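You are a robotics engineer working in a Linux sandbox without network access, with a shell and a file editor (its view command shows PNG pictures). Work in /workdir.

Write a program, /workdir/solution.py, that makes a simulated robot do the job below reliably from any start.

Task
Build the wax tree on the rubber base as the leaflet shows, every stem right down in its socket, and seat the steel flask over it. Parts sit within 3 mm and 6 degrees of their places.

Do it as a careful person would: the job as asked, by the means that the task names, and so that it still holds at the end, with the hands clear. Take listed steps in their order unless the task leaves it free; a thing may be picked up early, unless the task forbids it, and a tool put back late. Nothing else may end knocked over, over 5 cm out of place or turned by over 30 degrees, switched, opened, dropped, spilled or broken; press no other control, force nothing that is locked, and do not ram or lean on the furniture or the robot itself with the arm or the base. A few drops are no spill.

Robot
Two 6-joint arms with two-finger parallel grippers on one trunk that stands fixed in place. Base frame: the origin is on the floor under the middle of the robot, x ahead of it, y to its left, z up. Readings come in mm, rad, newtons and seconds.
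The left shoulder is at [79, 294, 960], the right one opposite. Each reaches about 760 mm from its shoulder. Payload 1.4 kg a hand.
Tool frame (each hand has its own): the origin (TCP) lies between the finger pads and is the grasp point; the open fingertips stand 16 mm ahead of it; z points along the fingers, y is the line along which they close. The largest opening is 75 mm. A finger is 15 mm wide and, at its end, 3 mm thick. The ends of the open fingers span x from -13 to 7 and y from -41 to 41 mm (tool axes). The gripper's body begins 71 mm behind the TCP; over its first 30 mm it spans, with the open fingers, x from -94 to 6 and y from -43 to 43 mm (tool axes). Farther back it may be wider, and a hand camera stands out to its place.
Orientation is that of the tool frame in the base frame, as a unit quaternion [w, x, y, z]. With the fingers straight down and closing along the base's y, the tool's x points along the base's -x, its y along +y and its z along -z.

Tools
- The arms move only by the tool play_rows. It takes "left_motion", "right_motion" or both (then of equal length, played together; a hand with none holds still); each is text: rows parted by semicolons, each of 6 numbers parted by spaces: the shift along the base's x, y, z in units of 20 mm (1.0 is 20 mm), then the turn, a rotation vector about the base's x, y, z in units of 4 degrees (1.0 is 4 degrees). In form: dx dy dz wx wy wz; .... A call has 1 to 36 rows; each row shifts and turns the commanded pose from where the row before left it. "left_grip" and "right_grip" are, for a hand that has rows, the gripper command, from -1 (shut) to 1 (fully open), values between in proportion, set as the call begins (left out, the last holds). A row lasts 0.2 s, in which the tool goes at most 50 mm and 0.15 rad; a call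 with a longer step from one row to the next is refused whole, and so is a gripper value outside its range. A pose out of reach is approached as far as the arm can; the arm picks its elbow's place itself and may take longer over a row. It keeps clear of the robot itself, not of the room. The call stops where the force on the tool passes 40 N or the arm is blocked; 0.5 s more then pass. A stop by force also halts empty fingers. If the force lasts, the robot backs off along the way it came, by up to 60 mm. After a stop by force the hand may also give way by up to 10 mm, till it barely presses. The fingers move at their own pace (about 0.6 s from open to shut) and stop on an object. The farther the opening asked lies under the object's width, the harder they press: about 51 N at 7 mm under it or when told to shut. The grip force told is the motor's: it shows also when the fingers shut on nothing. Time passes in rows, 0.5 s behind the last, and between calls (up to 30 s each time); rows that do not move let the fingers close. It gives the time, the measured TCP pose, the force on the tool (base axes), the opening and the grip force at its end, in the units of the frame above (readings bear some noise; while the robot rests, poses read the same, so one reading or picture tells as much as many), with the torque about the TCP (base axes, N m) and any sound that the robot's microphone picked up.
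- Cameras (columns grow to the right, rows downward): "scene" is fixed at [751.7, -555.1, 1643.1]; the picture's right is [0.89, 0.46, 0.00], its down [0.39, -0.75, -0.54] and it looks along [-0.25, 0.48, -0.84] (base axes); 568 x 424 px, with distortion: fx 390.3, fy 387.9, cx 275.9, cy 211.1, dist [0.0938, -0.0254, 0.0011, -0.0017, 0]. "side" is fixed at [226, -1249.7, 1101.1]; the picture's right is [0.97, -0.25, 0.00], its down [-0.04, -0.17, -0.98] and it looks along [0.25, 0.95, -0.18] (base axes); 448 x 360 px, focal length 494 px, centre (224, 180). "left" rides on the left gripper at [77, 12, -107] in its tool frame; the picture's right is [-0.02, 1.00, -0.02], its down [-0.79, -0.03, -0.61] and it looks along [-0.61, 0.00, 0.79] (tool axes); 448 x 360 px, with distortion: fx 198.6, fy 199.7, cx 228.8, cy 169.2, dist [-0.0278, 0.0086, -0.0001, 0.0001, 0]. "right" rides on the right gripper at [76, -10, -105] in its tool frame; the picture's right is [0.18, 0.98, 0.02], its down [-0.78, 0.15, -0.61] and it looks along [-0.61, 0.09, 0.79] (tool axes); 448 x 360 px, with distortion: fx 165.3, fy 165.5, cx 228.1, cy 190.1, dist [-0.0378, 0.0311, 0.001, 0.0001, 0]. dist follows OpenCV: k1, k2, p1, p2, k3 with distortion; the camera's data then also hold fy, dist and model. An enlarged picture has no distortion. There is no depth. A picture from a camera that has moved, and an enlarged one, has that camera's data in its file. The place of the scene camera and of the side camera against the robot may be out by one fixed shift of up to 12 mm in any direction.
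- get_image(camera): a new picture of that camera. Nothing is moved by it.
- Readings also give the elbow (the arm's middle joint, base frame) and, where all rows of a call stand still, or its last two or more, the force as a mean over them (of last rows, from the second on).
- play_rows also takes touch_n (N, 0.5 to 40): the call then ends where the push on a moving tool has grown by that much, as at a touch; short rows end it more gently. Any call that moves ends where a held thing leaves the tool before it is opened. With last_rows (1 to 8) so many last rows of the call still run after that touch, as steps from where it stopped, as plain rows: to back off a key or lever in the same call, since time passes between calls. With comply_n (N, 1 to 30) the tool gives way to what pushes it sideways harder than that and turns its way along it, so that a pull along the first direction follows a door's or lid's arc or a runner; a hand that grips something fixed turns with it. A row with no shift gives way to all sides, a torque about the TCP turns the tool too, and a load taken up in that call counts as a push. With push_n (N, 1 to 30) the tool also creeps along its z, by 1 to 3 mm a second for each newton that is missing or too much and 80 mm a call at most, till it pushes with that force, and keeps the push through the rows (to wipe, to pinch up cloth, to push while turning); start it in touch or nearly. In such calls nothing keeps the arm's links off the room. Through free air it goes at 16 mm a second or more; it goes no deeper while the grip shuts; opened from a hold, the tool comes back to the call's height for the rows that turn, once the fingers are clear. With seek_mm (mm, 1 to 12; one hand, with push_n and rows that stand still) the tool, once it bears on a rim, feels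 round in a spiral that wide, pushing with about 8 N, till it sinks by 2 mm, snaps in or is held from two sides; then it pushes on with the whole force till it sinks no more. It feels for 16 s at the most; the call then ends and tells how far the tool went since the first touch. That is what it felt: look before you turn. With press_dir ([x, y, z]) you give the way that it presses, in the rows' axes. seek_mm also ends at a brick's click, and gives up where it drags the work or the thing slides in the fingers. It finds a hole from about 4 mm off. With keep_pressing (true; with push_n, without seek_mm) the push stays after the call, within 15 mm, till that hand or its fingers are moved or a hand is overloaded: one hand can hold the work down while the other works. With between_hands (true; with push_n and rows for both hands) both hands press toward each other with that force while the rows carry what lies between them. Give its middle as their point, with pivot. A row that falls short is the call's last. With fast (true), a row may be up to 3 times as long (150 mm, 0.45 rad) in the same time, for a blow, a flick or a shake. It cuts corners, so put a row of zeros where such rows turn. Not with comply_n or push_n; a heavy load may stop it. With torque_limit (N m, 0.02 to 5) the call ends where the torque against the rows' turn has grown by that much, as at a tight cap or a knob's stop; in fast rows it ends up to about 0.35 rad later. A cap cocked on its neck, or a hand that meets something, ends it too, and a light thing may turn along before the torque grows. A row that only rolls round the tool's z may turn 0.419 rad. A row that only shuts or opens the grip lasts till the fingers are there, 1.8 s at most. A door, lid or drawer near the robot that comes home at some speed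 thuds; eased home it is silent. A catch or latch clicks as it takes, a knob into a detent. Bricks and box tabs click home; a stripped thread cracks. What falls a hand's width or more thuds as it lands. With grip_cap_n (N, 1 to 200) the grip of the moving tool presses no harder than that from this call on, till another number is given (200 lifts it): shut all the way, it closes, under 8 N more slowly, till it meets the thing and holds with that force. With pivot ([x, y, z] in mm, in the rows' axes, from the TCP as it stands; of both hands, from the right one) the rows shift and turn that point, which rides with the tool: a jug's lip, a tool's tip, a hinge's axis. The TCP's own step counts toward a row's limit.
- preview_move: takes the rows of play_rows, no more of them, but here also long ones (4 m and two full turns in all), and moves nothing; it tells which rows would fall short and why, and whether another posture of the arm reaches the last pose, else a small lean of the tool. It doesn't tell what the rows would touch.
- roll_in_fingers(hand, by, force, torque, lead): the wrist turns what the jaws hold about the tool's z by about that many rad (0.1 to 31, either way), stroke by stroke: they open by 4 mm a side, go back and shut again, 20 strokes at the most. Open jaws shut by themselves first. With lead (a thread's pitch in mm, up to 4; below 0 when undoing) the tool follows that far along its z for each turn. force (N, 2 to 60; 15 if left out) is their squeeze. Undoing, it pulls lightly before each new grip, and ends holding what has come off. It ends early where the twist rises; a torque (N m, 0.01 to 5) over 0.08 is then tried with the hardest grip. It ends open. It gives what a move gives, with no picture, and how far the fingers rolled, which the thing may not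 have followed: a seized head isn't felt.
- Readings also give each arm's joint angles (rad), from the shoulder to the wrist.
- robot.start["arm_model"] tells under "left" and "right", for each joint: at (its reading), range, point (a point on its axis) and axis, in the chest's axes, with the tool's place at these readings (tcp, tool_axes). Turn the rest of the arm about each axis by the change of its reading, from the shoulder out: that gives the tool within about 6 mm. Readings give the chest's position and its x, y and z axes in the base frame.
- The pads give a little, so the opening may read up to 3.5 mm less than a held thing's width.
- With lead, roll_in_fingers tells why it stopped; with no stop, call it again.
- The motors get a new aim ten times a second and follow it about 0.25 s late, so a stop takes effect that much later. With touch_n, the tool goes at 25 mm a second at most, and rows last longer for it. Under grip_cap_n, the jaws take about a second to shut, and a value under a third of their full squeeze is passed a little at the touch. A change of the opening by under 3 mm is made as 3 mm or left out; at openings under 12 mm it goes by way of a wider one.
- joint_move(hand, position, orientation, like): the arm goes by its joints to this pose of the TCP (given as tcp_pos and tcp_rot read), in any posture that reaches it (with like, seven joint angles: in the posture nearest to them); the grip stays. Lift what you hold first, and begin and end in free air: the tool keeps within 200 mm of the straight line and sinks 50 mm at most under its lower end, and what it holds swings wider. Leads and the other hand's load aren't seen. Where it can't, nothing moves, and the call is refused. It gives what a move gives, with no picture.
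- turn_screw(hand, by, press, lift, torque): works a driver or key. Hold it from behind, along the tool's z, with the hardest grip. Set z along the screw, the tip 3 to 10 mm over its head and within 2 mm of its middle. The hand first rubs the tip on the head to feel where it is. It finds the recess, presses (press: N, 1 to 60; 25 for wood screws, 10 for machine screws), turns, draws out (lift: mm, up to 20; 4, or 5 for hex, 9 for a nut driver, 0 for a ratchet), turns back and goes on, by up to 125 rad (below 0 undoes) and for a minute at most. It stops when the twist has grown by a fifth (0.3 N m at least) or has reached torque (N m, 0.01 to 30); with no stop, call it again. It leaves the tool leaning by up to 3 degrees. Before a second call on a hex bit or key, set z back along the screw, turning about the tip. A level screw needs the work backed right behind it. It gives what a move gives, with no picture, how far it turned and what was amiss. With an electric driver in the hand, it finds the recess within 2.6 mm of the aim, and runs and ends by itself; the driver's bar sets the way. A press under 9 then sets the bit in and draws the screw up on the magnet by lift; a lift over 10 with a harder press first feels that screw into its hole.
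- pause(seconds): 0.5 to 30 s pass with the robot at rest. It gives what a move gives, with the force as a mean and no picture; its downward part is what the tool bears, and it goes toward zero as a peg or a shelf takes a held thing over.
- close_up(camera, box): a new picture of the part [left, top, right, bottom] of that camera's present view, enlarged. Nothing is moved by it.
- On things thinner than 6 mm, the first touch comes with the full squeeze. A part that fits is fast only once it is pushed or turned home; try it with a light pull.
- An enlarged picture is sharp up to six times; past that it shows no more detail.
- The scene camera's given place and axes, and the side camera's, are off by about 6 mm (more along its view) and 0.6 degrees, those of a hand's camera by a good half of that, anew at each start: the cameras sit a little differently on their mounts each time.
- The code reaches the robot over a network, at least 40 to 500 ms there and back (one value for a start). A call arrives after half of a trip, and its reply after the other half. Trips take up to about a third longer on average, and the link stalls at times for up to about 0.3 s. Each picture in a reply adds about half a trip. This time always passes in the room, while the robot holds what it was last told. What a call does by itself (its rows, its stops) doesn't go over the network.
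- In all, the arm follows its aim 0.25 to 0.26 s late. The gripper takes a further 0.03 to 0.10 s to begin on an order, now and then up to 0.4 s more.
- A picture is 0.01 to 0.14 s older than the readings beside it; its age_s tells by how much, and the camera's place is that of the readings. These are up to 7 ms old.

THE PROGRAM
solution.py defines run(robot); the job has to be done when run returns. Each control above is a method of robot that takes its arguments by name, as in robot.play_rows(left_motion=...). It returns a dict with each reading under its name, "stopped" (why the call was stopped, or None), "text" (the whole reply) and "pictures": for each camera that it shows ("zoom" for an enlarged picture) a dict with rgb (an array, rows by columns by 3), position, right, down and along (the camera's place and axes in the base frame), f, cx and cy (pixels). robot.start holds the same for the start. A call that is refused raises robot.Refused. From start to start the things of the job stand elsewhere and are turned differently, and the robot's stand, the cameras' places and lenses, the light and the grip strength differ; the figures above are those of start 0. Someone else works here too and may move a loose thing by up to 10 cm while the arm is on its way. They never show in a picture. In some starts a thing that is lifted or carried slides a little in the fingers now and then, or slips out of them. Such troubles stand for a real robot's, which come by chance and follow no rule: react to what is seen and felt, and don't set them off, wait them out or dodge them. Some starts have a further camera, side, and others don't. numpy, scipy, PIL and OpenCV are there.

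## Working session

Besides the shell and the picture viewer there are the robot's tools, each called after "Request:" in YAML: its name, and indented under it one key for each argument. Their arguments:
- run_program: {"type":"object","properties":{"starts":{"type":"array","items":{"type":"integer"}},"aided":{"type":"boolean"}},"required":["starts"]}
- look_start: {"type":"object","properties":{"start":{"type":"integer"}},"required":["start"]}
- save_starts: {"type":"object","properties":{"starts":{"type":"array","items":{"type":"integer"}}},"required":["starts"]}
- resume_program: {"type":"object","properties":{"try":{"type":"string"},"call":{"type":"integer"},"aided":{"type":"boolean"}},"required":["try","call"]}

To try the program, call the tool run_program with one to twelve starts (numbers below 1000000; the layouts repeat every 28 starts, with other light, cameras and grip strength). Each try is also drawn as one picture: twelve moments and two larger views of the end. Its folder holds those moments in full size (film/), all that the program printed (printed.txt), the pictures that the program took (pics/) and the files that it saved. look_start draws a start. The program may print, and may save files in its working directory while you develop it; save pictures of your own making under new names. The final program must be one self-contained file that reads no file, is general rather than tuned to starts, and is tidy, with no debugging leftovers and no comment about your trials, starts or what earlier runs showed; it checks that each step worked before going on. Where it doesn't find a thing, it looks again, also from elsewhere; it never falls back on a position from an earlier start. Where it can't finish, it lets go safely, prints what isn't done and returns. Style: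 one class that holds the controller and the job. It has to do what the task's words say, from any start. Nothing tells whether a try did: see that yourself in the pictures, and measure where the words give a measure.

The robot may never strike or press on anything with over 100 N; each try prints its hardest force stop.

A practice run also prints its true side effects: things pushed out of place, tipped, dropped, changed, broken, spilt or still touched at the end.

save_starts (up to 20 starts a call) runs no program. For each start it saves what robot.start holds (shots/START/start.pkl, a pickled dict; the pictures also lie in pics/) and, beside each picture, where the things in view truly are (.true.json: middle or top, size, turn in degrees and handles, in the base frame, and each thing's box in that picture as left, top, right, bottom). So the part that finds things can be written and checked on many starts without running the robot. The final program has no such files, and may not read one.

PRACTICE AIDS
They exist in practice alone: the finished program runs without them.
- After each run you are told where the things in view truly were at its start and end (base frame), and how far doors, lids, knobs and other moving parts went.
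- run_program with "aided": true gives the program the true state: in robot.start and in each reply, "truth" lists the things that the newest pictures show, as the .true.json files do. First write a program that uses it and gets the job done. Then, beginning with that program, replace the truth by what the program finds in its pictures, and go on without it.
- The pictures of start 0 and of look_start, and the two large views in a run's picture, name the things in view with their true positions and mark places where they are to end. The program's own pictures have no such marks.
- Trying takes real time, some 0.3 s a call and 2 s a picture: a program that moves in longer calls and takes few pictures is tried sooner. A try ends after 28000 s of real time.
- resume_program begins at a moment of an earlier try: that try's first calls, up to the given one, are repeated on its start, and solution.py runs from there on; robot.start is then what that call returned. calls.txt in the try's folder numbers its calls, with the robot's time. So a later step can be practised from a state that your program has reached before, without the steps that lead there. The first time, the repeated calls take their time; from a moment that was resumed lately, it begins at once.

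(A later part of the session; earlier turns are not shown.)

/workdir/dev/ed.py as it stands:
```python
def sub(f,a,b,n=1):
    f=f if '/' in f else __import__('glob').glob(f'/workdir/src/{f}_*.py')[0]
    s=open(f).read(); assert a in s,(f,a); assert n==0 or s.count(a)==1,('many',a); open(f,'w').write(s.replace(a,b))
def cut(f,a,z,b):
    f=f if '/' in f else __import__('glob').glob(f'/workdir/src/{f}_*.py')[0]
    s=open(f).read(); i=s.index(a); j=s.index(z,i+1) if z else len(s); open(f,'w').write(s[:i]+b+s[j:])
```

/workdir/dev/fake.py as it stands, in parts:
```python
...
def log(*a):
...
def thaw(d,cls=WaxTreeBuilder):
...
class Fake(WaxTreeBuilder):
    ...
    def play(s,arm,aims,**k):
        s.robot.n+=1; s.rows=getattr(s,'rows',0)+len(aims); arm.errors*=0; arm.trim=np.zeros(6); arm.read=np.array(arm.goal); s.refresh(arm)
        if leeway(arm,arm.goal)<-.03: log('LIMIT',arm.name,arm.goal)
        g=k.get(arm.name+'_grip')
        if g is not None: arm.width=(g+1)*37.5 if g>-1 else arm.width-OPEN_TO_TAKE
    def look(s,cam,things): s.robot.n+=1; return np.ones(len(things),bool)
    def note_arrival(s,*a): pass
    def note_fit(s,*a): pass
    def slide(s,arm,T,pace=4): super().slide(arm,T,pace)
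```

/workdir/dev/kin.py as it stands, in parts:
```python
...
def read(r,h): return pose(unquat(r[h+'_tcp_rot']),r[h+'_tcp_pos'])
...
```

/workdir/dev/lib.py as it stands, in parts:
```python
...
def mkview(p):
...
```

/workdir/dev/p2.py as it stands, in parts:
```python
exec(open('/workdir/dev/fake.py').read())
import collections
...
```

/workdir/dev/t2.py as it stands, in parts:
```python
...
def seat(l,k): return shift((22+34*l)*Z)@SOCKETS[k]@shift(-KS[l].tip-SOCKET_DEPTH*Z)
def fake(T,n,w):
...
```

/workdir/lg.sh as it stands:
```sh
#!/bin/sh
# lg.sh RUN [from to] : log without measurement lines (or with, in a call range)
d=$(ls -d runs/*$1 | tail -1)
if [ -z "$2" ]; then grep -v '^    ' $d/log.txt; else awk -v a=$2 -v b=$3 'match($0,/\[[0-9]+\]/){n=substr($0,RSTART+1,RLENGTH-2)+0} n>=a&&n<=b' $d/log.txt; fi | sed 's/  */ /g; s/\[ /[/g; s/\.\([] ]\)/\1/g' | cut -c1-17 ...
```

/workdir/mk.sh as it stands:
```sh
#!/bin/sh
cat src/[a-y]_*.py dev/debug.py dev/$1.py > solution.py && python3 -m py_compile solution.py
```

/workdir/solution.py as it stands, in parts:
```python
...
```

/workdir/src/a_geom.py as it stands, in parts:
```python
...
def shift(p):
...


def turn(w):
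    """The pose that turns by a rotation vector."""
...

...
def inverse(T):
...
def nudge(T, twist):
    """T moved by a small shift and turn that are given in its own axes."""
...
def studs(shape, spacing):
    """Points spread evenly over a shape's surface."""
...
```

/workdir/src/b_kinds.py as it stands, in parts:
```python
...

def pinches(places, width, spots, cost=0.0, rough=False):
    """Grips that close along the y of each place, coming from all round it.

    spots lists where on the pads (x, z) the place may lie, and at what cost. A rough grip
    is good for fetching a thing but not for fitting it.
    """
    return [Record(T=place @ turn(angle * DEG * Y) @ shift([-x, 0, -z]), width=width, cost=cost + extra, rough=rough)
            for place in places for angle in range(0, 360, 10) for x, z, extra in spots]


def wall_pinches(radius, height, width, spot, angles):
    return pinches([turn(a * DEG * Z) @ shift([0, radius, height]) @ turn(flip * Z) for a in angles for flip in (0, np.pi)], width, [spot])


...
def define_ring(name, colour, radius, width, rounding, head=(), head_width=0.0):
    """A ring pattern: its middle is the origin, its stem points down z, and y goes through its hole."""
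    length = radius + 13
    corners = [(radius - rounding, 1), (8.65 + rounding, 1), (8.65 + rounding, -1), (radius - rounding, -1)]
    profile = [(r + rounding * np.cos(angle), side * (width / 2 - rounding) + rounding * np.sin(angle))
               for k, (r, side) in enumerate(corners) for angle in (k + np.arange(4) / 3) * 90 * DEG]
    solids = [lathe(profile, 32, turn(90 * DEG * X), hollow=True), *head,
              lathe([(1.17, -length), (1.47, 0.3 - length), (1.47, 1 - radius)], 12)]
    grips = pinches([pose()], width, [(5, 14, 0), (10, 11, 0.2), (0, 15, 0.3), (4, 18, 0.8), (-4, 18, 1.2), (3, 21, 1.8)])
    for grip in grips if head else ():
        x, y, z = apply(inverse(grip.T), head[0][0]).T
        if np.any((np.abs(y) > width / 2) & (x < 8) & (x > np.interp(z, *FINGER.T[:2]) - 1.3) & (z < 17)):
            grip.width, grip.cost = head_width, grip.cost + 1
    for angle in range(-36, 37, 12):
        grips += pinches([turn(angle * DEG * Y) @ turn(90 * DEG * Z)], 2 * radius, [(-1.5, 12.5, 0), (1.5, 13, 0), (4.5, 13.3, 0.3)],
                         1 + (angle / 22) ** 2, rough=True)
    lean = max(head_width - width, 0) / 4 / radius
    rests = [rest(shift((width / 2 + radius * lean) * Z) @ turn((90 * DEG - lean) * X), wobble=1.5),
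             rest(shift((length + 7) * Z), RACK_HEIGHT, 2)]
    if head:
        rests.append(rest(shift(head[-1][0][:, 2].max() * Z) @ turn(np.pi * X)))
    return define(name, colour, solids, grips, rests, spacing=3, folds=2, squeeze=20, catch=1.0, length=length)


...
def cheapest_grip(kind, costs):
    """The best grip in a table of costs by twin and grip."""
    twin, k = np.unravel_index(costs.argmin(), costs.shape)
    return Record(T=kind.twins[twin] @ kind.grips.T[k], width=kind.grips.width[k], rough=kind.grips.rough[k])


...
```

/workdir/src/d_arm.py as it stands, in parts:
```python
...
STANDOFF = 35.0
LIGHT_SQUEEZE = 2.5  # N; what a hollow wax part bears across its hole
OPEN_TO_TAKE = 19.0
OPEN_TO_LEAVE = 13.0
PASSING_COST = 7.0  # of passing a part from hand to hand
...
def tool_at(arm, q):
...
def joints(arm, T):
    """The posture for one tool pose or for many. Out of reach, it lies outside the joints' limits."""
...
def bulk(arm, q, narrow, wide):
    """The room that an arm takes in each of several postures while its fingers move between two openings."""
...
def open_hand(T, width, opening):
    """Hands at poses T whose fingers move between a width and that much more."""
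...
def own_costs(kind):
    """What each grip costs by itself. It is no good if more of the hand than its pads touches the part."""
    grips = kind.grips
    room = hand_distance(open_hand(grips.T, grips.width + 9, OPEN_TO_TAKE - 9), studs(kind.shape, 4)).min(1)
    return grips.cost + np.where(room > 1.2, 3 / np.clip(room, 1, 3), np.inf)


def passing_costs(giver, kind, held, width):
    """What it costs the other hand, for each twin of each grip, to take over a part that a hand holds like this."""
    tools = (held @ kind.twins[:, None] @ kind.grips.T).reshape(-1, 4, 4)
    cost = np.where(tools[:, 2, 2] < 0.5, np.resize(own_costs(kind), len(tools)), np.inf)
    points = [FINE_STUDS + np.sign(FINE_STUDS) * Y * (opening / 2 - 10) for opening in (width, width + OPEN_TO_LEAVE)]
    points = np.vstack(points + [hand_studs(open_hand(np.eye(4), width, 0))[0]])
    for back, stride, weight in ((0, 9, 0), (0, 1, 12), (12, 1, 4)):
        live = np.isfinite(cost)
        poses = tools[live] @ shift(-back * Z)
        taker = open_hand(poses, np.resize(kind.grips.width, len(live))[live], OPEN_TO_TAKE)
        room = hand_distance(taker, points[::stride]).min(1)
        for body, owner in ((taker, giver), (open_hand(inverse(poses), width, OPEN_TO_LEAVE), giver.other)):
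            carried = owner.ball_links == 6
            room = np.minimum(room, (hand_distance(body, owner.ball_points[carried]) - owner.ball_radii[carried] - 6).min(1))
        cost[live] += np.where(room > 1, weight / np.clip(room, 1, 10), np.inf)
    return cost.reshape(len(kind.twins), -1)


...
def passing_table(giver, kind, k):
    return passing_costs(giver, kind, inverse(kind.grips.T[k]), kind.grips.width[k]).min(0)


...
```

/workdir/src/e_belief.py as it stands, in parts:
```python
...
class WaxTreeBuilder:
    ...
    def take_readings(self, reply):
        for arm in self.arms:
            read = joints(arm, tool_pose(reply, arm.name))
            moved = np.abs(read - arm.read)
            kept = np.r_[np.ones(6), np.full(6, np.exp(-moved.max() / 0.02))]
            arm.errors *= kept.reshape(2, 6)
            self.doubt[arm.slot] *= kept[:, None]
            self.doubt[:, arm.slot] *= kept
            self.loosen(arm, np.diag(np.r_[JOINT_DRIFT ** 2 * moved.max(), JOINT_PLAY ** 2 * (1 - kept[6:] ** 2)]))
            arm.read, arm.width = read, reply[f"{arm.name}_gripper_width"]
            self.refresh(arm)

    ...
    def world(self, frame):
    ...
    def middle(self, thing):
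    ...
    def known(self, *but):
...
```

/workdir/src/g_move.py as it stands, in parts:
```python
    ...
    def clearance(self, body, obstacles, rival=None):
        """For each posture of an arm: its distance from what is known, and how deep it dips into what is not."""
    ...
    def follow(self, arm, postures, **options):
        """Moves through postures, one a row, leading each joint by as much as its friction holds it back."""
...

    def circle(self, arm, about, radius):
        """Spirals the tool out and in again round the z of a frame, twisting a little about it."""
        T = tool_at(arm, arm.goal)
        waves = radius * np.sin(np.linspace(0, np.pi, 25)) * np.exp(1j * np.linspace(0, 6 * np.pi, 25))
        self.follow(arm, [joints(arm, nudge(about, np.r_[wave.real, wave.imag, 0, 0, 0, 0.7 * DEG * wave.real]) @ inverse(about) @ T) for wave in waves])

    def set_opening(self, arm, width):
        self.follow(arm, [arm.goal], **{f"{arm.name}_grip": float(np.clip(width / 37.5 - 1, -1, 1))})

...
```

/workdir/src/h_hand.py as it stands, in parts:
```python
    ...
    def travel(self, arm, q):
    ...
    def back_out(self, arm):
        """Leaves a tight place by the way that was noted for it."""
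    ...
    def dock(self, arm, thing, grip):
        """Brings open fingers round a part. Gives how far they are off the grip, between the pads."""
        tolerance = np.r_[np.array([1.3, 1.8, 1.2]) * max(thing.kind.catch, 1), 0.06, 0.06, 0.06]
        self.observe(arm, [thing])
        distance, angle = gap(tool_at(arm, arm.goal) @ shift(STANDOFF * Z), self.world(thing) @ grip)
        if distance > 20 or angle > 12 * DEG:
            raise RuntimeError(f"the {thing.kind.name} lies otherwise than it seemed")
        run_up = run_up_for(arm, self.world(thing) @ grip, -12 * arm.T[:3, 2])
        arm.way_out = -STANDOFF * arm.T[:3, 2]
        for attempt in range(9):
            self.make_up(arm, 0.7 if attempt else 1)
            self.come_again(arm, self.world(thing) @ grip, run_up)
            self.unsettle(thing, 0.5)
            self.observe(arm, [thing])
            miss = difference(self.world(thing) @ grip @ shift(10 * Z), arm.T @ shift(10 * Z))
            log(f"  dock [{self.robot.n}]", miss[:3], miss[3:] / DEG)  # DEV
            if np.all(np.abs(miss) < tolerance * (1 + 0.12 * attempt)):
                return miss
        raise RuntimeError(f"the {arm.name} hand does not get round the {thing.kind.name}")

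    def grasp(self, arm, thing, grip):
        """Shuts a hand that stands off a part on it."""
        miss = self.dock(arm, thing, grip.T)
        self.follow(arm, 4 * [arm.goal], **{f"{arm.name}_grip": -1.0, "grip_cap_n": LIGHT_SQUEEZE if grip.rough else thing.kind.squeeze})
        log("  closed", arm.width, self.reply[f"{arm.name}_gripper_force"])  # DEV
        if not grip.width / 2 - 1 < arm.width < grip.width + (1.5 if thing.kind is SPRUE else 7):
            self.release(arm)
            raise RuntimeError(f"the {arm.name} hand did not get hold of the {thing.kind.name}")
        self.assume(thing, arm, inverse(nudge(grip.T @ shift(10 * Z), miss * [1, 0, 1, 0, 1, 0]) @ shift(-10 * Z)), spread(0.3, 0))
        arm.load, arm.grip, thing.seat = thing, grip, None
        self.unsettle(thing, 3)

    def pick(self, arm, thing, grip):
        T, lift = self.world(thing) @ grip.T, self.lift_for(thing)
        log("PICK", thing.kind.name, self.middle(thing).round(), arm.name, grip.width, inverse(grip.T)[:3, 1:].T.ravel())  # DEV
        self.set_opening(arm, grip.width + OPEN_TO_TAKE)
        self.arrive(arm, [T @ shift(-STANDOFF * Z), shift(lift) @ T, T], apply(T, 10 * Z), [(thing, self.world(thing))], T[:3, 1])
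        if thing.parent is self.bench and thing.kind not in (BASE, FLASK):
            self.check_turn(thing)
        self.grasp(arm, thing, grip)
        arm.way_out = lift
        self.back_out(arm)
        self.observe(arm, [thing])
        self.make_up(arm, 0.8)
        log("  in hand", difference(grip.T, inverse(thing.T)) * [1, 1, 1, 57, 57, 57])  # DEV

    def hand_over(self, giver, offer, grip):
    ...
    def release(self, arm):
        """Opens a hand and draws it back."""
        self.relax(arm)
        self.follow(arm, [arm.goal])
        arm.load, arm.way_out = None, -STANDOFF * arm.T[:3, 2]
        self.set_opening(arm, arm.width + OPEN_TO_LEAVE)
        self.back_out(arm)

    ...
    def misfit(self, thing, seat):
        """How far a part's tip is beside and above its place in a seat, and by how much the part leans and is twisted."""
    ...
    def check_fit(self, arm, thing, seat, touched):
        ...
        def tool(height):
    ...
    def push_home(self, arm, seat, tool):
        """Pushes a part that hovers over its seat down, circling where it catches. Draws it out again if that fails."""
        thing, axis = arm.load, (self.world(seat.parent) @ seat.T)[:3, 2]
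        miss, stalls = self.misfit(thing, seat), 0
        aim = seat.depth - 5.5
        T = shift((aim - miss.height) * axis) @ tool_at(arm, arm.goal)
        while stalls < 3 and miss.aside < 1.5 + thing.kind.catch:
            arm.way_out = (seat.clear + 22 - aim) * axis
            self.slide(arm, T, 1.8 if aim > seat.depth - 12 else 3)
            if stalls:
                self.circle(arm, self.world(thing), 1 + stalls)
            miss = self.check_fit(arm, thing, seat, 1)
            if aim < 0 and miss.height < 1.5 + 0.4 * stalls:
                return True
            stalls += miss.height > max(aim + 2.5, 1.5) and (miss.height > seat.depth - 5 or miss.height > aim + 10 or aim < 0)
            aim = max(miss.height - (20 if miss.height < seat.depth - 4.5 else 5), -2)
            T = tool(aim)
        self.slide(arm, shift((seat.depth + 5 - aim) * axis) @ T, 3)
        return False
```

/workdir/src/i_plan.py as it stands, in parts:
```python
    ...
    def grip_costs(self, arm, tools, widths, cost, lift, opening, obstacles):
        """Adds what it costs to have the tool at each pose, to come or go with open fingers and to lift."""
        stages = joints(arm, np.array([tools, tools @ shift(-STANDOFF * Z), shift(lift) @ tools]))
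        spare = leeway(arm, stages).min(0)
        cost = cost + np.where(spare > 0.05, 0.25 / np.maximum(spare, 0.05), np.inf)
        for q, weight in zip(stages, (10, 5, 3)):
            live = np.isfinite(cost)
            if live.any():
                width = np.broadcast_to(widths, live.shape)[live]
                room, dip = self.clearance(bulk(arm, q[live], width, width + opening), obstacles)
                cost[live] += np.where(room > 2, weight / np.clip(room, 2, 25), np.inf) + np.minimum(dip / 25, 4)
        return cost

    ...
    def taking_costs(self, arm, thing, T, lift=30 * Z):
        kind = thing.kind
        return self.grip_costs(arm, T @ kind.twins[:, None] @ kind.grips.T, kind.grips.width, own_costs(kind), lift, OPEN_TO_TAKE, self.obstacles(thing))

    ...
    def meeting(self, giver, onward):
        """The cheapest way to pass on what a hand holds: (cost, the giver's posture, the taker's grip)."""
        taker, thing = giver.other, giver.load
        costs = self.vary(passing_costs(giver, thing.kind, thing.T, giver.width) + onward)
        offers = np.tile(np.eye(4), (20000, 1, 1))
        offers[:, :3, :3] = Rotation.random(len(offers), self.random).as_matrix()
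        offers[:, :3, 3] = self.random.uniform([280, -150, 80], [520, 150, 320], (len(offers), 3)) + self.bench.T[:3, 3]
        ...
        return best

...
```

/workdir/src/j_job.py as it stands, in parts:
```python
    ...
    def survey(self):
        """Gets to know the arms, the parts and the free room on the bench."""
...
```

```bash
cd /workdir && python3 - <<'EOF'
exec(open('/workdir/dev/ed.py').read())
cut('b','def pinches(','def wall_pinches','''def pinches(places, width, spots, cost=0.0, rough=False, opening=19.0):
    """Grips that close along the y of each place, coming from all round it with the fingers wider by opening.

    spots lists where on the pads (x, z) the place may lie, and at what cost. A rough grip
    is good for fetching a thing but not for fitting it.
    """
    return [Record(T=place @ turn(angle * DEG * Y) @ shift([-x, 0, -z]), width=width, opening=opening, cost=cost + extra, rough=rough)
            for place in places for angle in range(0, 360, 10) for x, z, extra in spots]


''')
cut('b','    for angle in range(-36, 37, 12):','    lean = max','''    grips += pinches([turn(angle * DEG * Y) @ shift((radius - 2.2) * X) @ turn(side * 90 * DEG * Z) for angle in range(-30, 46, 15) for side in (1, -1)],
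                     radius - 7, [(-1, 14, 0.3), (2, 13.8, 0), (5, 14, 0.3)], rough=True, opening=10.5)
    grips += pinches([shift((4.5 - length) * Z) @ turn(angle * DEG * Y) @ turn(90 * DEG * Z) for angle in (-12, 0, 12)],
                     3, [(-1, 14.5, 0), (2.5, 14.5, 0), (6, 14.8, 0)], 0.01, rough=True, opening=12)
''')
sub('d','''LIGHT_SQUEEZE = 2.5  # N; what a hollow wax part bears across its hole
''','')
sub('d','''OPEN_TO_TAKE = 19.0
''','')
sub('d','grips.width + 9, OPEN_TO_TAKE - 9), studs(kind.shape, 4)).min(1)','grips.width + 9, grips.opening - 9), studs(kind.shape, kind.shape.radius / 12)).min(1)')
sub('d','def passing_costs(giver, kind, held, width):','def passing_costs(giver, kind, held, width, opening):')
sub('d','np.where(tools[:, 2, 2] < 0.5, np.resize(own_costs(kind), len(tools)), np.inf)','np.where((tools[:, 2, 2] < 0.5) & ~np.resize(kind.grips.rough, len(tools)), np.resize(own_costs(kind), len(tools)), np.inf)')
sub('d','Y * (opening / 2 - 10) for opening in (width, width + OPEN_TO_LEAVE)]','Y * (span / 2 - 10) for span in (width, width + opening)]')
sub('d','np.resize(kind.grips.width, len(live))[live], OPEN_TO_TAKE)','*[np.resize(span, len(live))[live] for span in (kind.grips.width, kind.grips.opening)])')
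sub('d','open_hand(inverse(poses), width, OPEN_TO_LEAVE)','open_hand(inverse(poses), width, opening)')
sub('d','kind.grips.width[k]).min(0)','kind.grips.width[k], min(kind.grips.opening[k], OPEN_TO_LEAVE)).min(0)')
sub('b','width=kind.grips.width[k], rough','width=kind.grips.width[k], opening=kind.grips.opening[k], rough')
sub('h','grip.width + OPEN_TO_TAKE','grip.width + grip.opening',0)
sub('h','LIGHT_SQUEEZE if grip.rough else thing.kind.squeeze','thing.kind.squeeze')
sub('h','self.set_opening(arm, arm.width + OPEN_TO_LEAVE)','self.set_opening(arm, arm.width + min(arm.grip.opening, OPEN_TO_LEAVE))')
sub('i','lift, OPEN_TO_TAKE, self','lift, kind.grips.opening, self')
sub('i','''                width = np.broadcast_to(widths, live.shape)[live]
                room, dip = self.clearance(bulk(arm, q[live], width, width + opening), obstacles)
                cost[live] += np.where(room > 2, weight / np.clip(room, 2, 25), np.inf) + np.minimum(dip / 25, 4)
''','''                spans = [np.broadcast_to(span, live.shape)[live] for span in (widths, widths + opening)]
                room, dip = self.clearance(bulk(arm, q[live], *spans), obstacles)
                cost[live] += np.where(room > 1, weight / np.clip(room, 1, 25), np.inf) + np.minimum(np.sqrt(dip), 8)
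''')
sub('i','np.where(spare > 0.05, 0.25 / np.maximum(spare, 0.05), np.inf)','np.where(spare > 0.02, 0.25 / np.maximum(spare, 0.02), np.inf)')
sub('i','thing.T, giver.width) + onward)','thing.T, giver.width, min(giver.grip.opening, OPEN_TO_LEAVE)) + onward)')
sub('dev/fake.py','arm.width-OPEN_TO_TAKE','s.closing')
sub('dev/fake.py','    def note_arrival','''    def grasp(s,arm,thing,grip): s.closing=grip.width; super().grasp(arm,thing,grip)
    def check_turn(s,t): pass
    def note_arrival''')
# force, blocked docking, wiggle
sub('e','''arm.read, arm.width = read, reply[f"{arm.name}_gripper_width"]''','''arm.read, arm.width, arm.force = read, reply[f"{arm.name}_gripper_width"], np.array(reply[f"{arm.name}_ft_force"])''')
sub('h','''        arm.way_out = -STANDOFF * arm.T[:3, 2]
        for attempt in range(9):''','''        arm.way_out, unloaded = -STANDOFF * arm.T[:3, 2], arm.force
        for attempt in range(9):''')
sub('h','''miss[3:] / DEG)  # DEV
            if np.all(np.abs(miss) < tolerance * (1 + 0.12 * attempt)):
                return miss
''','''miss[3:] / DEG, "F", (arm.force - unloaded).round())  # DEV
            blocked = np.linalg.norm(arm.force - unloaded) > 7
            if np.all(np.abs(miss) < tolerance * (1 + 0.12 * attempt + blocked)):
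                return miss
            if blocked:
                break
''')
cut('g','    def circle(','    def set_opening','''    def wiggle(self, arm, about, radius, twist):
        """Spirals the tool out and in again round the z of a frame, twisting to and fro about it."""
        T, share = tool_at(arm, arm.goal), np.linspace(0, 1, 30)
        waves = np.sin(np.pi * share) ** 0.5 * np.array([np.cos(8 * np.pi * share), np.sin(8 * np.pi * share), np.sin(6 * np.pi * share)])
        self.follow(arm, [joints(arm, nudge(about, np.r_[radius * x, radius * y, 0, 0, 0, twist * z]) @ inverse(about) @ T) for x, y, z in waves.T])

''')
cut('h','        miss, stalls = self.misfit','        self.slide(arm, shift((seat.depth + 5','''        miss, stuck, stalls = self.misfit(thing, seat), False, 0
        aim = seat.depth - 5.5
        T = shift((aim - miss.height) * axis) @ tool_at(arm, arm.goal)
        while stalls < 3 and miss.aside < 1.5 + thing.kind.catch:
            arm.way_out = (seat.clear + 22 - aim) * axis
            self.slide(arm, T, 1.8 if aim > seat.depth - 12 else 3)
            if stuck:
                self.wiggle(arm, self.world(thing), 1.5 + 0.7 * stalls, (1 if thing.kind in TIERS else 4 + 1.5 * stalls) * DEG)
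            before, miss = miss, self.check_fit(arm, thing, seat, 1 + stuck)
            if aim < 0 and miss.height < 1.5 + 0.4 * stalls:
                return True
            stuck = miss.height > max(aim + 2.5, 1.5)
            stalls += stuck and miss.height > before.height - 1.5
            aim = max(miss.height - (5 + stalls if stuck or miss.height > seat.depth - 4.5 else 20), -2 - stalls)
            T = tool(aim)
''')
EOF
cat > dev/x7.py <<'EOF'
def main(b):
    b.survey()
    G=SIGNET.grips; stem=G.opening==12; wall=G.opening==10.5
    for n,t in enumerate(sorted([t for t in b.known() if t.kind is SIGNET],key=lambda t:min(np.linalg.norm(a.foot-b.middle(t)) for a in b.arms))):
        W=[(b.taking_costs(a,t,b.world(t))+np.where(stem if n==0 else wall,0,100),a) for a in b.arms]; c,a=min(W,key=lambda w:w[0].min())
        log('RING',n,round(np.linalg.norm((a.foot-b.middle(t))[:2])),c.min(),c[:,stem].min(),c[:,wall].min())
        if c.min()==np.inf: continue
        try:
            b.pick(a,t,cheapest_grip(SIGNET,c))
            m=b.meeting(a,np.where(inverse(G.T)[:,2,2]<-.7,0,np.inf))
            if m[0]<np.inf: b.hand_over(a,*m[1:])
            else: log('no meeting')
        except RuntimeError as e: log('TROUBLE',e)
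        for a in b.arms: b.back_out(a)
        for a in b.arms:
            if a.load: b.release(a)
        t.found=False
        for a in b.arms*2:
            with contextlib.suppress(RuntimeError): b.travel(a,a.home)
EOF
cat > dev/p3.py <<'EOF'
exec(open('/workdir/dev/fake.py').read())
G=SIGNET.grips; stem=G.opening==12; wall=G.opening==10.5
print(len(G.T),np.isfinite(own_costs(SIGNET)[wall]).sum(),np.isfinite(own_costs(SIGNET)[stem]).sum())
for d in sorted(glob.glob('runs/022_*')):
    b=thaw(d,Fake); o=[]
    for t in [t for t in b.known() if t.kind is SIGNET]:
        W=np.array([b.taking_costs(a,t,b.world(t)) for a in b.arms]); r=[]
        for m in (stem,wall):
            c=np.where(m,W,np.inf).min(0); g=cheapest_grip(SIGNET,c); r.append(f"{c.min():.0f}@{np.degrees(np.arcsin(-(b.world(t)@g.T)[2,2])):.0f}" if c.min()<np.inf else '-')
        o.append(f"{min(np.linalg.norm((a.foot-b.middle(t))[:2]) for a in b.arms):.0f}:{r[0]}/{r[1]}")
    print(d[9:],*sorted(o))
EOF
export OMP_NUM_THREADS=1 OPENBLAS_NUM_THREADS=1; ./mk.sh x7; python3 dev/p3.py
```

```text
1836 82 179
start0 344:4@86/5@45 490:4@66/4@75 506:4@66/4@74 515:25@41/20@51
start1 266:4@84/5@64 297:4@86/5@75 312:4@66/4@75 344:4@66/4@76
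start10 374:4@76/4@76 399:4@66/4@76 590:4@55/4@54 640:-/5@45
start12 603:4@54/5@44 720:-/- 746:-/-
start14 250:4@56/4@75 297:4@46/4@75 499:5@84/5@64 545:4@56/4@55
start17 457:4@44/4@75 597:4@56/4@56 655:14@54/- 671:-/37@46
start18 463:4@65/4@74 512:11@83/4@76 634:11@54/6@47 685:-/-
start21 290:4@66/4@76 382:4@76/4@76 423:4@86/5@64 492:4@66/4@76
start24 384:4@56/4@75 441:28@44/28@75 565:28@56/29@54 632:-/5@45
start25 241:5@86/4@44 557:4@56/5@56 577:6@44/5@44 636:4@46/5@46
start3 522:4@54/4@64 532:4@54/4@64 548:4@54/4@44 559:5@46/5@44
start6 533:4@66/4@75 573:5@64/5@64 586:4@56/5@55 596:5@64/4@44
```

Request:
run_program:
  starts: [6,10,25]

```text
start 6: the program ran to its end; ended at 297 s after 224 calls; force stops 1, the hardest at 51 N; side effects: tree signet2 is still touched; picture: runs/028_start6/film.png
truly, at the start (base frame, mm): rubber sprue base middle [499.0, 33.0, 747.0], turned -162.0 degrees; square wax sprue middle [460.0, -134.0, 804.0], turned -56.0 degrees; wax sprue hub middle [333.0, 69.0, 753.0], turned -119.0 degrees; signet ring pattern middle [616.0, 139.0, 740.0], turned 74.0 degrees; signet ring pattern middle [647.0, 217.0, 740.0], turned -80.0 degrees; signet ring pattern middle [661.0, 304.0, 740.0], turned 101.0 degrees; signet ring pattern middle [536.0, -65.0, 740.0], turned -92.0 degrees; wax sprue hub middle [443.0, -336.0, 753.0], turned 93.0 degrees; wide band pattern middle [483.0, 268.0, 761.0], turned -89.0 degrees; wide band pattern middle [432.0, 261.0, 761.0], turned -60.0 degrees; wide band pattern middle [489.0, 224.0, 761.0], turned 58.0 degrees; wide band pattern middle [443.0, 173.0, 761.0], turned 91.0 degrees; wax sprue hub middle [388.0, -35.0, 753.0], turned -127.0 degrees; solitaire pattern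 middle [477.0, 311.0, 761.0], turned 37.0 degrees; solitaire pattern middle [426.0, 304.0, 761.0], turned 81.0 degrees; solitaire pattern middle [438.0, 217.0, 761.0], turned -170.0 degrees
truly, at the end (base frame, mm): rubber sprue base middle [499.0, 33.0, 747.0], turned -162.0 degrees; square wax sprue middle [460.0, -134.0, 804.0], turned -56.0 degrees; wax sprue hub middle [333.0, 69.0, 753.0], turned -119.0 degrees; signet ring pattern middle [611.0, 138.0, 740.0], turned 79.0 degrees; signet ring pattern middle [638.0, 216.0, 740.0], turned -83.0 degrees; signet ring pattern middle [328.0, 204.0, 940.0], turned 114.0 degrees; signet ring pattern middle [511.0, 13.0, 752.0], turned -8.0 degrees; wax sprue hub middle [443.0, -336.0, 753.0], turned 93.0 degrees; wide band pattern middle [483.0, 268.0, 761.0], turned -89.0 degrees; wide band pattern middle [432.0, 261.0, 761.0], turned -60.0 degrees; wide band pattern middle [489.0, 224.0, 761.0], turned 58.0 degrees; wide band pattern middle [443.0, 173.0, 761.0], turned 91.0 degrees; wax sprue hub middle [388.0, -35.0, 753.0], turned -127.0 degrees; solitaire pattern middle [477.0, 311.0, 761.0], turned 37.0 degrees; solitaire pattern middle [426.0, 304.0, 761.0], turned 81.0 degrees; solitaire pattern middle [438.0, 217.0, 761.0], turned -170.0 degrees
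calls 224 time 301 wait 272

start 10: the program ran to its end; ended at 315 s after 184 calls; force stops 0; side effects: none; picture: runs/028_start10/film.png
truly, at the start (base frame, mm): rubber sprue base middle [414.0, 42.0, 753.0], turned 84.0 degrees; square wax sprue middle [563.0, -114.0, 810.0], turned -132.0 degrees; wax sprue hub middle [689.0, 25.0, 759.0], turned -104.0 degrees; signet ring pattern middle [634.0, -31.0, 745.0], turned -143.0 degrees; signet ring pattern middle [410.0, 212.0, 745.0], turned -81.0 degrees; signet ring pattern middle [386.0, -84.0, 745.0], turned -171.0 degrees; signet ring pattern middle [562.0, 11.0, 745.0], turned -163.0 degrees; wax sprue hub middle [386.0, -321.0, 759.0], turned -96.0 degrees; wide band pattern middle [544.0, 298.0, 766.0], turned -47.0 degrees; wide band pattern middle [534.0, 256.0, 766.0], turned -140.0 degrees; wide band pattern middle [584.0, 243.0, 766.0], turned 57.0 degrees; wide band pattern middle [513.0, 170.0, 766.0], turned 83.0 degrees; wax sprue hub middle [356.0, -196.0, 759.0], turned -130.0 degrees; solitaire pattern middle [523.0, 213.0, 767.0], turned -101.0 degrees; solitaire pattern middle [595.0, 286.0, 767.0], turned 141.0 degrees; solitaire pattern middle [574.0, 200.0, 767.0], turned 9.0 degrees
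truly, at the end (base frame, mm): rubber sprue base middle [414.0, 42.0, 753.0], turned 84.0 degrees; square wax sprue middle [563.0, -114.0, 810.0], turned -132.0 degrees; wax sprue hub middle [689.0, 25.0, 759.0], turned -104.0 degrees; signet ring pattern middle [628.0, -27.0, 745.0], turned -147.0 degrees; signet ring pattern middle [407.0, 213.0, 745.0], turned -82.0 degrees; signet ring pattern middle [386.0, -86.0, 745.0], turned -168.0 degrees; signet ring pattern middle [534.0, 23.0, 745.0], turned 171.0 degrees; wax sprue hub middle [386.0, -321.0, 759.0], turned -96.0 degrees; wide band pattern middle [544.0, 298.0, 766.0], turned -47.0 degrees; wide band pattern middle [534.0, 256.0, 766.0], turned -140.0 degrees; wide band pattern middle [584.0, 243.0, 766.0], turned 57.0 degrees; wide band pattern middle [513.0, 170.0, 766.0], turned 83.0 degrees; wax sprue hub middle [356.0, -196.0, 759.0], turned -130.0 degrees; solitaire pattern middle [523.0, 213.0, 767.0], turned -101.0 degrees; solitaire pattern middle [595.0, 286.0, 767.0], turned 141.0 degrees; solitaire pattern middle [574.0, 200.0, 767.0], turned 9.0 degrees
calls 184 time 276 wait 253

start 25: the program ran to its end; ended at 469 s after 221 calls; force stops 0; side effects: none; picture: runs/028_start25/film.png
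truly, at the start (base frame, mm): rubber sprue base middle [592.0, -81.0, 759.0], turned 15.0 degrees; square wax sprue middle [716.0, -130.0, 817.0], turned 168.0 degrees; wax sprue hub middle [735.0, -22.0, 765.0], turned -13.0 degrees; signet ring pattern middle [288.0, 209.0, 752.0], turned 135.0 degrees; signet ring pattern middle [605.0, 97.0, 752.0], turned 4.0 degrees; signet ring pattern middle [620.0, 318.0, 752.0], turned -18.0 degrees; signet ring pattern middle [655.0, 63.0, 752.0], turned -71.0 degrees; wax sprue hub middle [454.0, 31.0, 765.0], turned 43.0 degrees; wide band pattern middle [527.0, 225.0, 773.0], turned 158.0 degrees; wide band pattern middle [489.0, 190.0, 773.0], turned -158.0 degrees; wide band pattern middle [519.0, 157.0, 773.0], turned -179.0 degrees; wide band pattern middle [587.0, 160.0, 773.0], turned 124.0 degrees; wax sprue hub middle [554.0, -170.0, 765.0], turned 156.0 degrees; solitaire pattern middle [497.0, 257.0, 774.0], turned -100.0 degrees; solitaire pattern middle [557.0, 193.0, 774.0], turned 148.0 degrees; solitaire pattern middle [459.0, 222.0, 774.0], turned -59.0 degrees
truly, at the end (base frame, mm): rubber sprue base middle [592.0, -81.0, 759.0], turned 15.0 degrees; square wax sprue middle [716.0, -130.0, 817.0], turned 168.0 degrees; wax sprue hub middle [735.0, -22.0, 765.0], turned -13.0 degrees; signet ring pattern middle [364.0, 55.0, 752.0], turned -150.0 degrees; signet ring pattern middle [597.0, 103.0, 752.0], turned -4.0 degrees; signet ring pattern middle [603.0, 324.0, 752.0], turned 3.0 degrees; signet ring pattern middle [615.0, 81.0, 752.0], turned -37.0 degrees; wax sprue hub middle [454.0, 31.0, 765.0], turned 43.0 degrees; wide band pattern middle [527.0, 225.0, 773.0], turned 158.0 degrees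; wide band pattern middle [489.0, 190.0, 773.0], turned -158.0 degrees; wide band pattern middle [519.0, 157.0, 773.0], turned -179.0 degrees; wide band pattern middle [587.0, 160.0, 773.0], turned 124.0 degrees; wax sprue hub middle [554.0, -170.0, 765.0], turned 156.0 degrees; solitaire pattern middle [497.0, 257.0, 774.0], turned -100.0 degrees; solitaire pattern middle [557.0, 193.0, 774.0], turned 148.0 degrees; solitaire pattern middle [459.0, 222.0, 774.0], turned -59.0 degrees
calls 221 time 408 wait 380
```

```bash
cd /workdir && for s in 6 10 25; do ./lg.sh 028_start$s | grep -v '^ turn' | cut -c1-125 | sed 's/np.float64//; s/array//; s/PASS \[[^]]*\]/PASS/'; done
```

```text
RING 0 530 3.7594001624861155 3.7594001624861155 104.35835933784048
PICK signet ring [532 -61 740] right 3.0 [-0.5 0 -0.87 0.87 0 -0.5 23.28 0 4.82]
 dock [107] [-1.67 -0.12 -0.35] [-0.06 -0.49 0.06] F [0 0 -1]
 dock [110] [0.04 -0.81 0.66] [0.02 0.17 0.15] F [-1 -2 0]
 closed 1.9 19.3
 in hand [-0.84 -0.14 0.46 -0.25 -0.01 0.78]
PASS ((4.4), 15, ([504.04, -19.11, 868.74])) 10.8 [-0 -1 -0 0.17 -0 -0.98 -0 
 dock [126] [-0.2 -1.82 -2.1 ] [0.06 -0.47 0.1 ] F [-3 2 1]
 dock [129] [0.08 0.35 -0.65] [0.17 0.07 0.02] F [-4 2 1]
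 closed 9.7 31.8
 in hand [0.09 0.13 0.15 1.32 -0.53 0.01]
RING 1 573 4.602841977075512 104.59820134074961 4.602841977075512
PICK signet ring [612 146 738] left 4.449999999999999 [-0.34 -0 -0.94 -0.94 0 0.34 2 9.25 13.8 ]
 dock [152] [-2.63 -2.83 -2.8 ] [2.74 -0.75 1.65] F [-1 1 1]
TROUBLE the signet ring is not where it was
RING 2 585 4.586735415123863 103.92478834595181 4.586735415123863
PICK signet ring [640 225 738] left 4.449999999999999 [-0.64 0 -0.77 0.66 0.5 -0.56 5 -9.25 14 ]
 dock [170] [1.86 -1.72 -0.9 ] [-1.28 0.01 -0.67] F [-3 0 1]
 dock [173] [-3.58 -2.97 -0.78] [-1.94 -0.24 -3.07] F [-4 3 -2]
 dock [176] [-2.84 -2.42 -1.5 ] [-1.42 -0.87 -2.26] F [-4 2 0]
 dock [179] [-1.59 -0.04 -0.03] [-1.72 0.06 -1.07] F [-2 1 -0]
 closed 3.5 19.1
 in hand [-1.68 -0.22 -0.2 0.28 -1.03 5.19]
no meeting
RING 3 594 4.46479559893343 104.67298232929645 4.46479559893343
PICK signet ring [654 311 739] left 4.449999999999999 [-0.64 0 -0.77 -0.66 0.5 0.56 5 -9.25 14 ]
 dock [201] [-4.59 6.7 -5.16] [-7.43 1.08 2.96] F [-1 0 -1]
 dock [204] [-0.84 2.55 2.13] [5.59 -1.45 -3.04] F [-0 0 1]
 dock [207] [-3.02 -1.82 3.1 ] [8.43 -3.52 6.25] F [-0 1 -1]
 dock [210] [-2.84 -3.55 2.58] [10.05 -3.85 9.41] F [-2 -0 0]
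 dock [213] [-1.6 -3.39 1.25] [5.75 -3.99 5.79] F [-3 1 1]
 dock [216] [0.33 0.34 1.56] [3.31 -1.56 -0.52] F [0 0 -0]
[217] !! ["left joints allow a turn about the tool's z of: [2.269, -1.92]", 'stops so far: 1, the hardest at 51 N', 'stopped 
TROUBLE the left arm was stopped: stopped in row 4 (left hand): the force on the tool passed its limit at 51 N (the readings 
RING 0 368 3.8148491343940574 3.8148491343940574 104.16192383990726
PICK signet ring [419 218 746] left 3.0 [-0.34 0 -0.94 0.92 -0.21 -0.33 24.34 -4.15 8.13]
 dock [95] [-3.64 -3.02 -4.18] [0.89 -1.09 -0.08] F [-4 0 2]
 dock [98] [-0.9 -1.02 -1.97] [-0.03 -0.04 0.02] F [-4 0 4]
 dock [101] [6.43 -0.87 -3.48] [0.22 1.53 0.05] F [-4 -0 6]
TROUBLE the left hand does not get round the signet ring
RING 1 505 4.261106116247881 103.70481881362036 4.261106116247881
PICK signet ring [394 -79 743] left 4.449999999999999 [-0.34 0 -0.94 0.94 0 -0.34 2 -9.25 13.8 ]
 dock [116] [-0.72 1.15 -5.85] [-0.13 -0.4 -0.11] F [2 0 1]
 dock [119] [0.48 3.43 -6.3 ] [-4.83 -1.59 1.23] F [-3 4 4]
 dock [122] [3.27 3.48 -5.15] [4.67 2.8 0.83] F [2 1 5]
 dock [125] [1.96 1.94 -1.88] [-0.77 0.54 0.44] F [2 2 7]
 closed 6.2 33.5
 in hand [1.95 -0.74 -2.18 -1.51 1.35 0.88]
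no meeting
RING 2 588 4.3763584713415655 103.75066787624856 4.3763584713415655
PICK signet ring [572 12 742] left 4.449999999999999 [-0.64 0 -0.77 0.66 0.5 -0.56 5 -9.25 14 ]
 dock [146] [0.54 2.74 -0.76] [-0.76 0.07 -0.28] F [3 -1 0]
 dock [149] [-3.83 2.17 -1.24] [-5.03 -1.71 -1.54] F [-1 0 -0]
 dock [152] [1.93 2.15 -0.42] [1.59 1.65 -2.76] F [-3 1 1]
 dock [155] [-5.01 1.55 -0.35] [-3.93 -4.04 -0.66] F [-2 -0 0]
 dock [158] [2.51 2.02 -0.9 ] [-2.84 -3.52 0.04] F [-1 -0 1]
 dock [161] [2.21 4.19 -3.64] [-6.54 -3.03 0.62] F [-2 1 0]
TROUBLE the signet ring is not where it was
RING 3 669 5.392413623128242 110.54416489113548 5.392413623128242
PICK signet ring [641 -32 742] left 4.449999999999999 [-0.77 0 -0.64 0.56 0.5 -0.66 5 -9.25 14 ]
 dock [179] [-1.23 4.58 -0.26] [-1.08 -0.85 0.09] F [-7 4 -0]
TROUBLE the left hand does not get round the signet ring
RING 0 243 4.386863230995457 4.386863230995457 104.7594905464607
PICK signet ring [285 209 756] left 3.0 [0.17 -0 -0.98 -0.98 0 -0.17 -20.65 0 11.04]
 dock [91] [-1.37 2.57 0.01] [-0.46 0.02 -0.08] F [-1 1 0]
 dock [94] [-1.06 0.93 -0.72] [0.03 0.01 -0.08] F [-0 1 0]
 closed 1.9 17.3
 in hand [-0.67 -0.03 -0.67 -0.39 -0.68 1.55]
PASS ((10.4), 52, ([391.43, 88.68, 923.61])) 10.8 [-0 1 -0 -0 0 -1 3 0 21]
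 dock [111] [-1.24 0.44 -2 ] [-0.03 -0.13 -0.45] F [-3 -4 1]
 dock [114] [0.21 -0.77 -0.4 ] [-0.12 0.06 -0.35] F [-2 -2 1]
 closed 9.8 34.1
 in hand [0.31 0.4 -0.26 1.2 0.41 0.1 ]
[122] !! ["right joints allow a turn about the tool's z of: [1.222, -2.967]", 'heard: thud']
RING 1 558 4.674670578530032 103.88533213030364 4.674670578530032
PICK signet ring [617 311 757] left 4.449999999999999 [-0.64 -0 -0.77 0.66 -0.5 -0.56 5 -9.25 14 ]
 dock [139] [-2.53 2.05 -0.45] [-0.28 -0.08 -0.23] F [1 -2 -0]
 dock [142] [-4.73 -1.86 -0.65] [11.82 -7.65 0.29] F [0 -0 1]
 dock [145] [2.31 -0.77 -1.96] [0.79 -4.34 2.51] F [-2 -0 -0]
 dock [148] [-0.88 -1.56 1.46] [-7.15 10.73 5.16] F [0 -1 0]
 dock [151] [-5.18 -7.1 0.75] [7.12 -1.64 4.86] F [-0 -0 -0]
 dock [154] [-0.79 -2.65 -0.91] [-1.46 1.8 4.57] F [-1 -2 2]
 closed 3.6 17.9
 in hand [-1.42 0.24 -1.46 0.99 0.98 4.26]
no meeting
RING 2 576 4.813198272972168 inf 4.813198272972168
PICK signet ring [597 90 758] left 4.449999999999999 [-0.64 -0 -0.77 -0.77 -0 0.64 5 9.25 14 ]
 dock [177] [-0.63 3.05 -5.69] [-3.36 -0.83 2.46] F [1 -0 -0]
 dock [180] [-0.13 0.38 0.35] [1.65 0.02 -2.79] F [5 1 -0]
 closed 3.8 17.4
 in hand [-0.86 1.39 -0.08 5.03 0.3 -2.11]
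no meeting
RING 3 635 5.051669861590915 104.43278719997724 5.051669861590915
PICK signet ring [647 56 758] left 4.449999999999999 [-0.64 0 -0.77 0.66 -0.5 -0.56 5 9.25 14 ]
 dock [203] [-1.08 3 0.12] [0.69 -0.33 0.34] F [-0 0 0]
 dock [206] [-1.47 -0.32 -1.39] [9.61 -2.2 4.23] F [-0 1 -0]
 dock [209] [2.24 3.6 -3.61] [-1.85 5.07 14.11] F [4 -2 3]
 dock [212] [-4.28 -2.62 -6.85] [11.65 -3.58 5.39] F [-0 0 0]
TROUBLE the signet ring is not where it was
```

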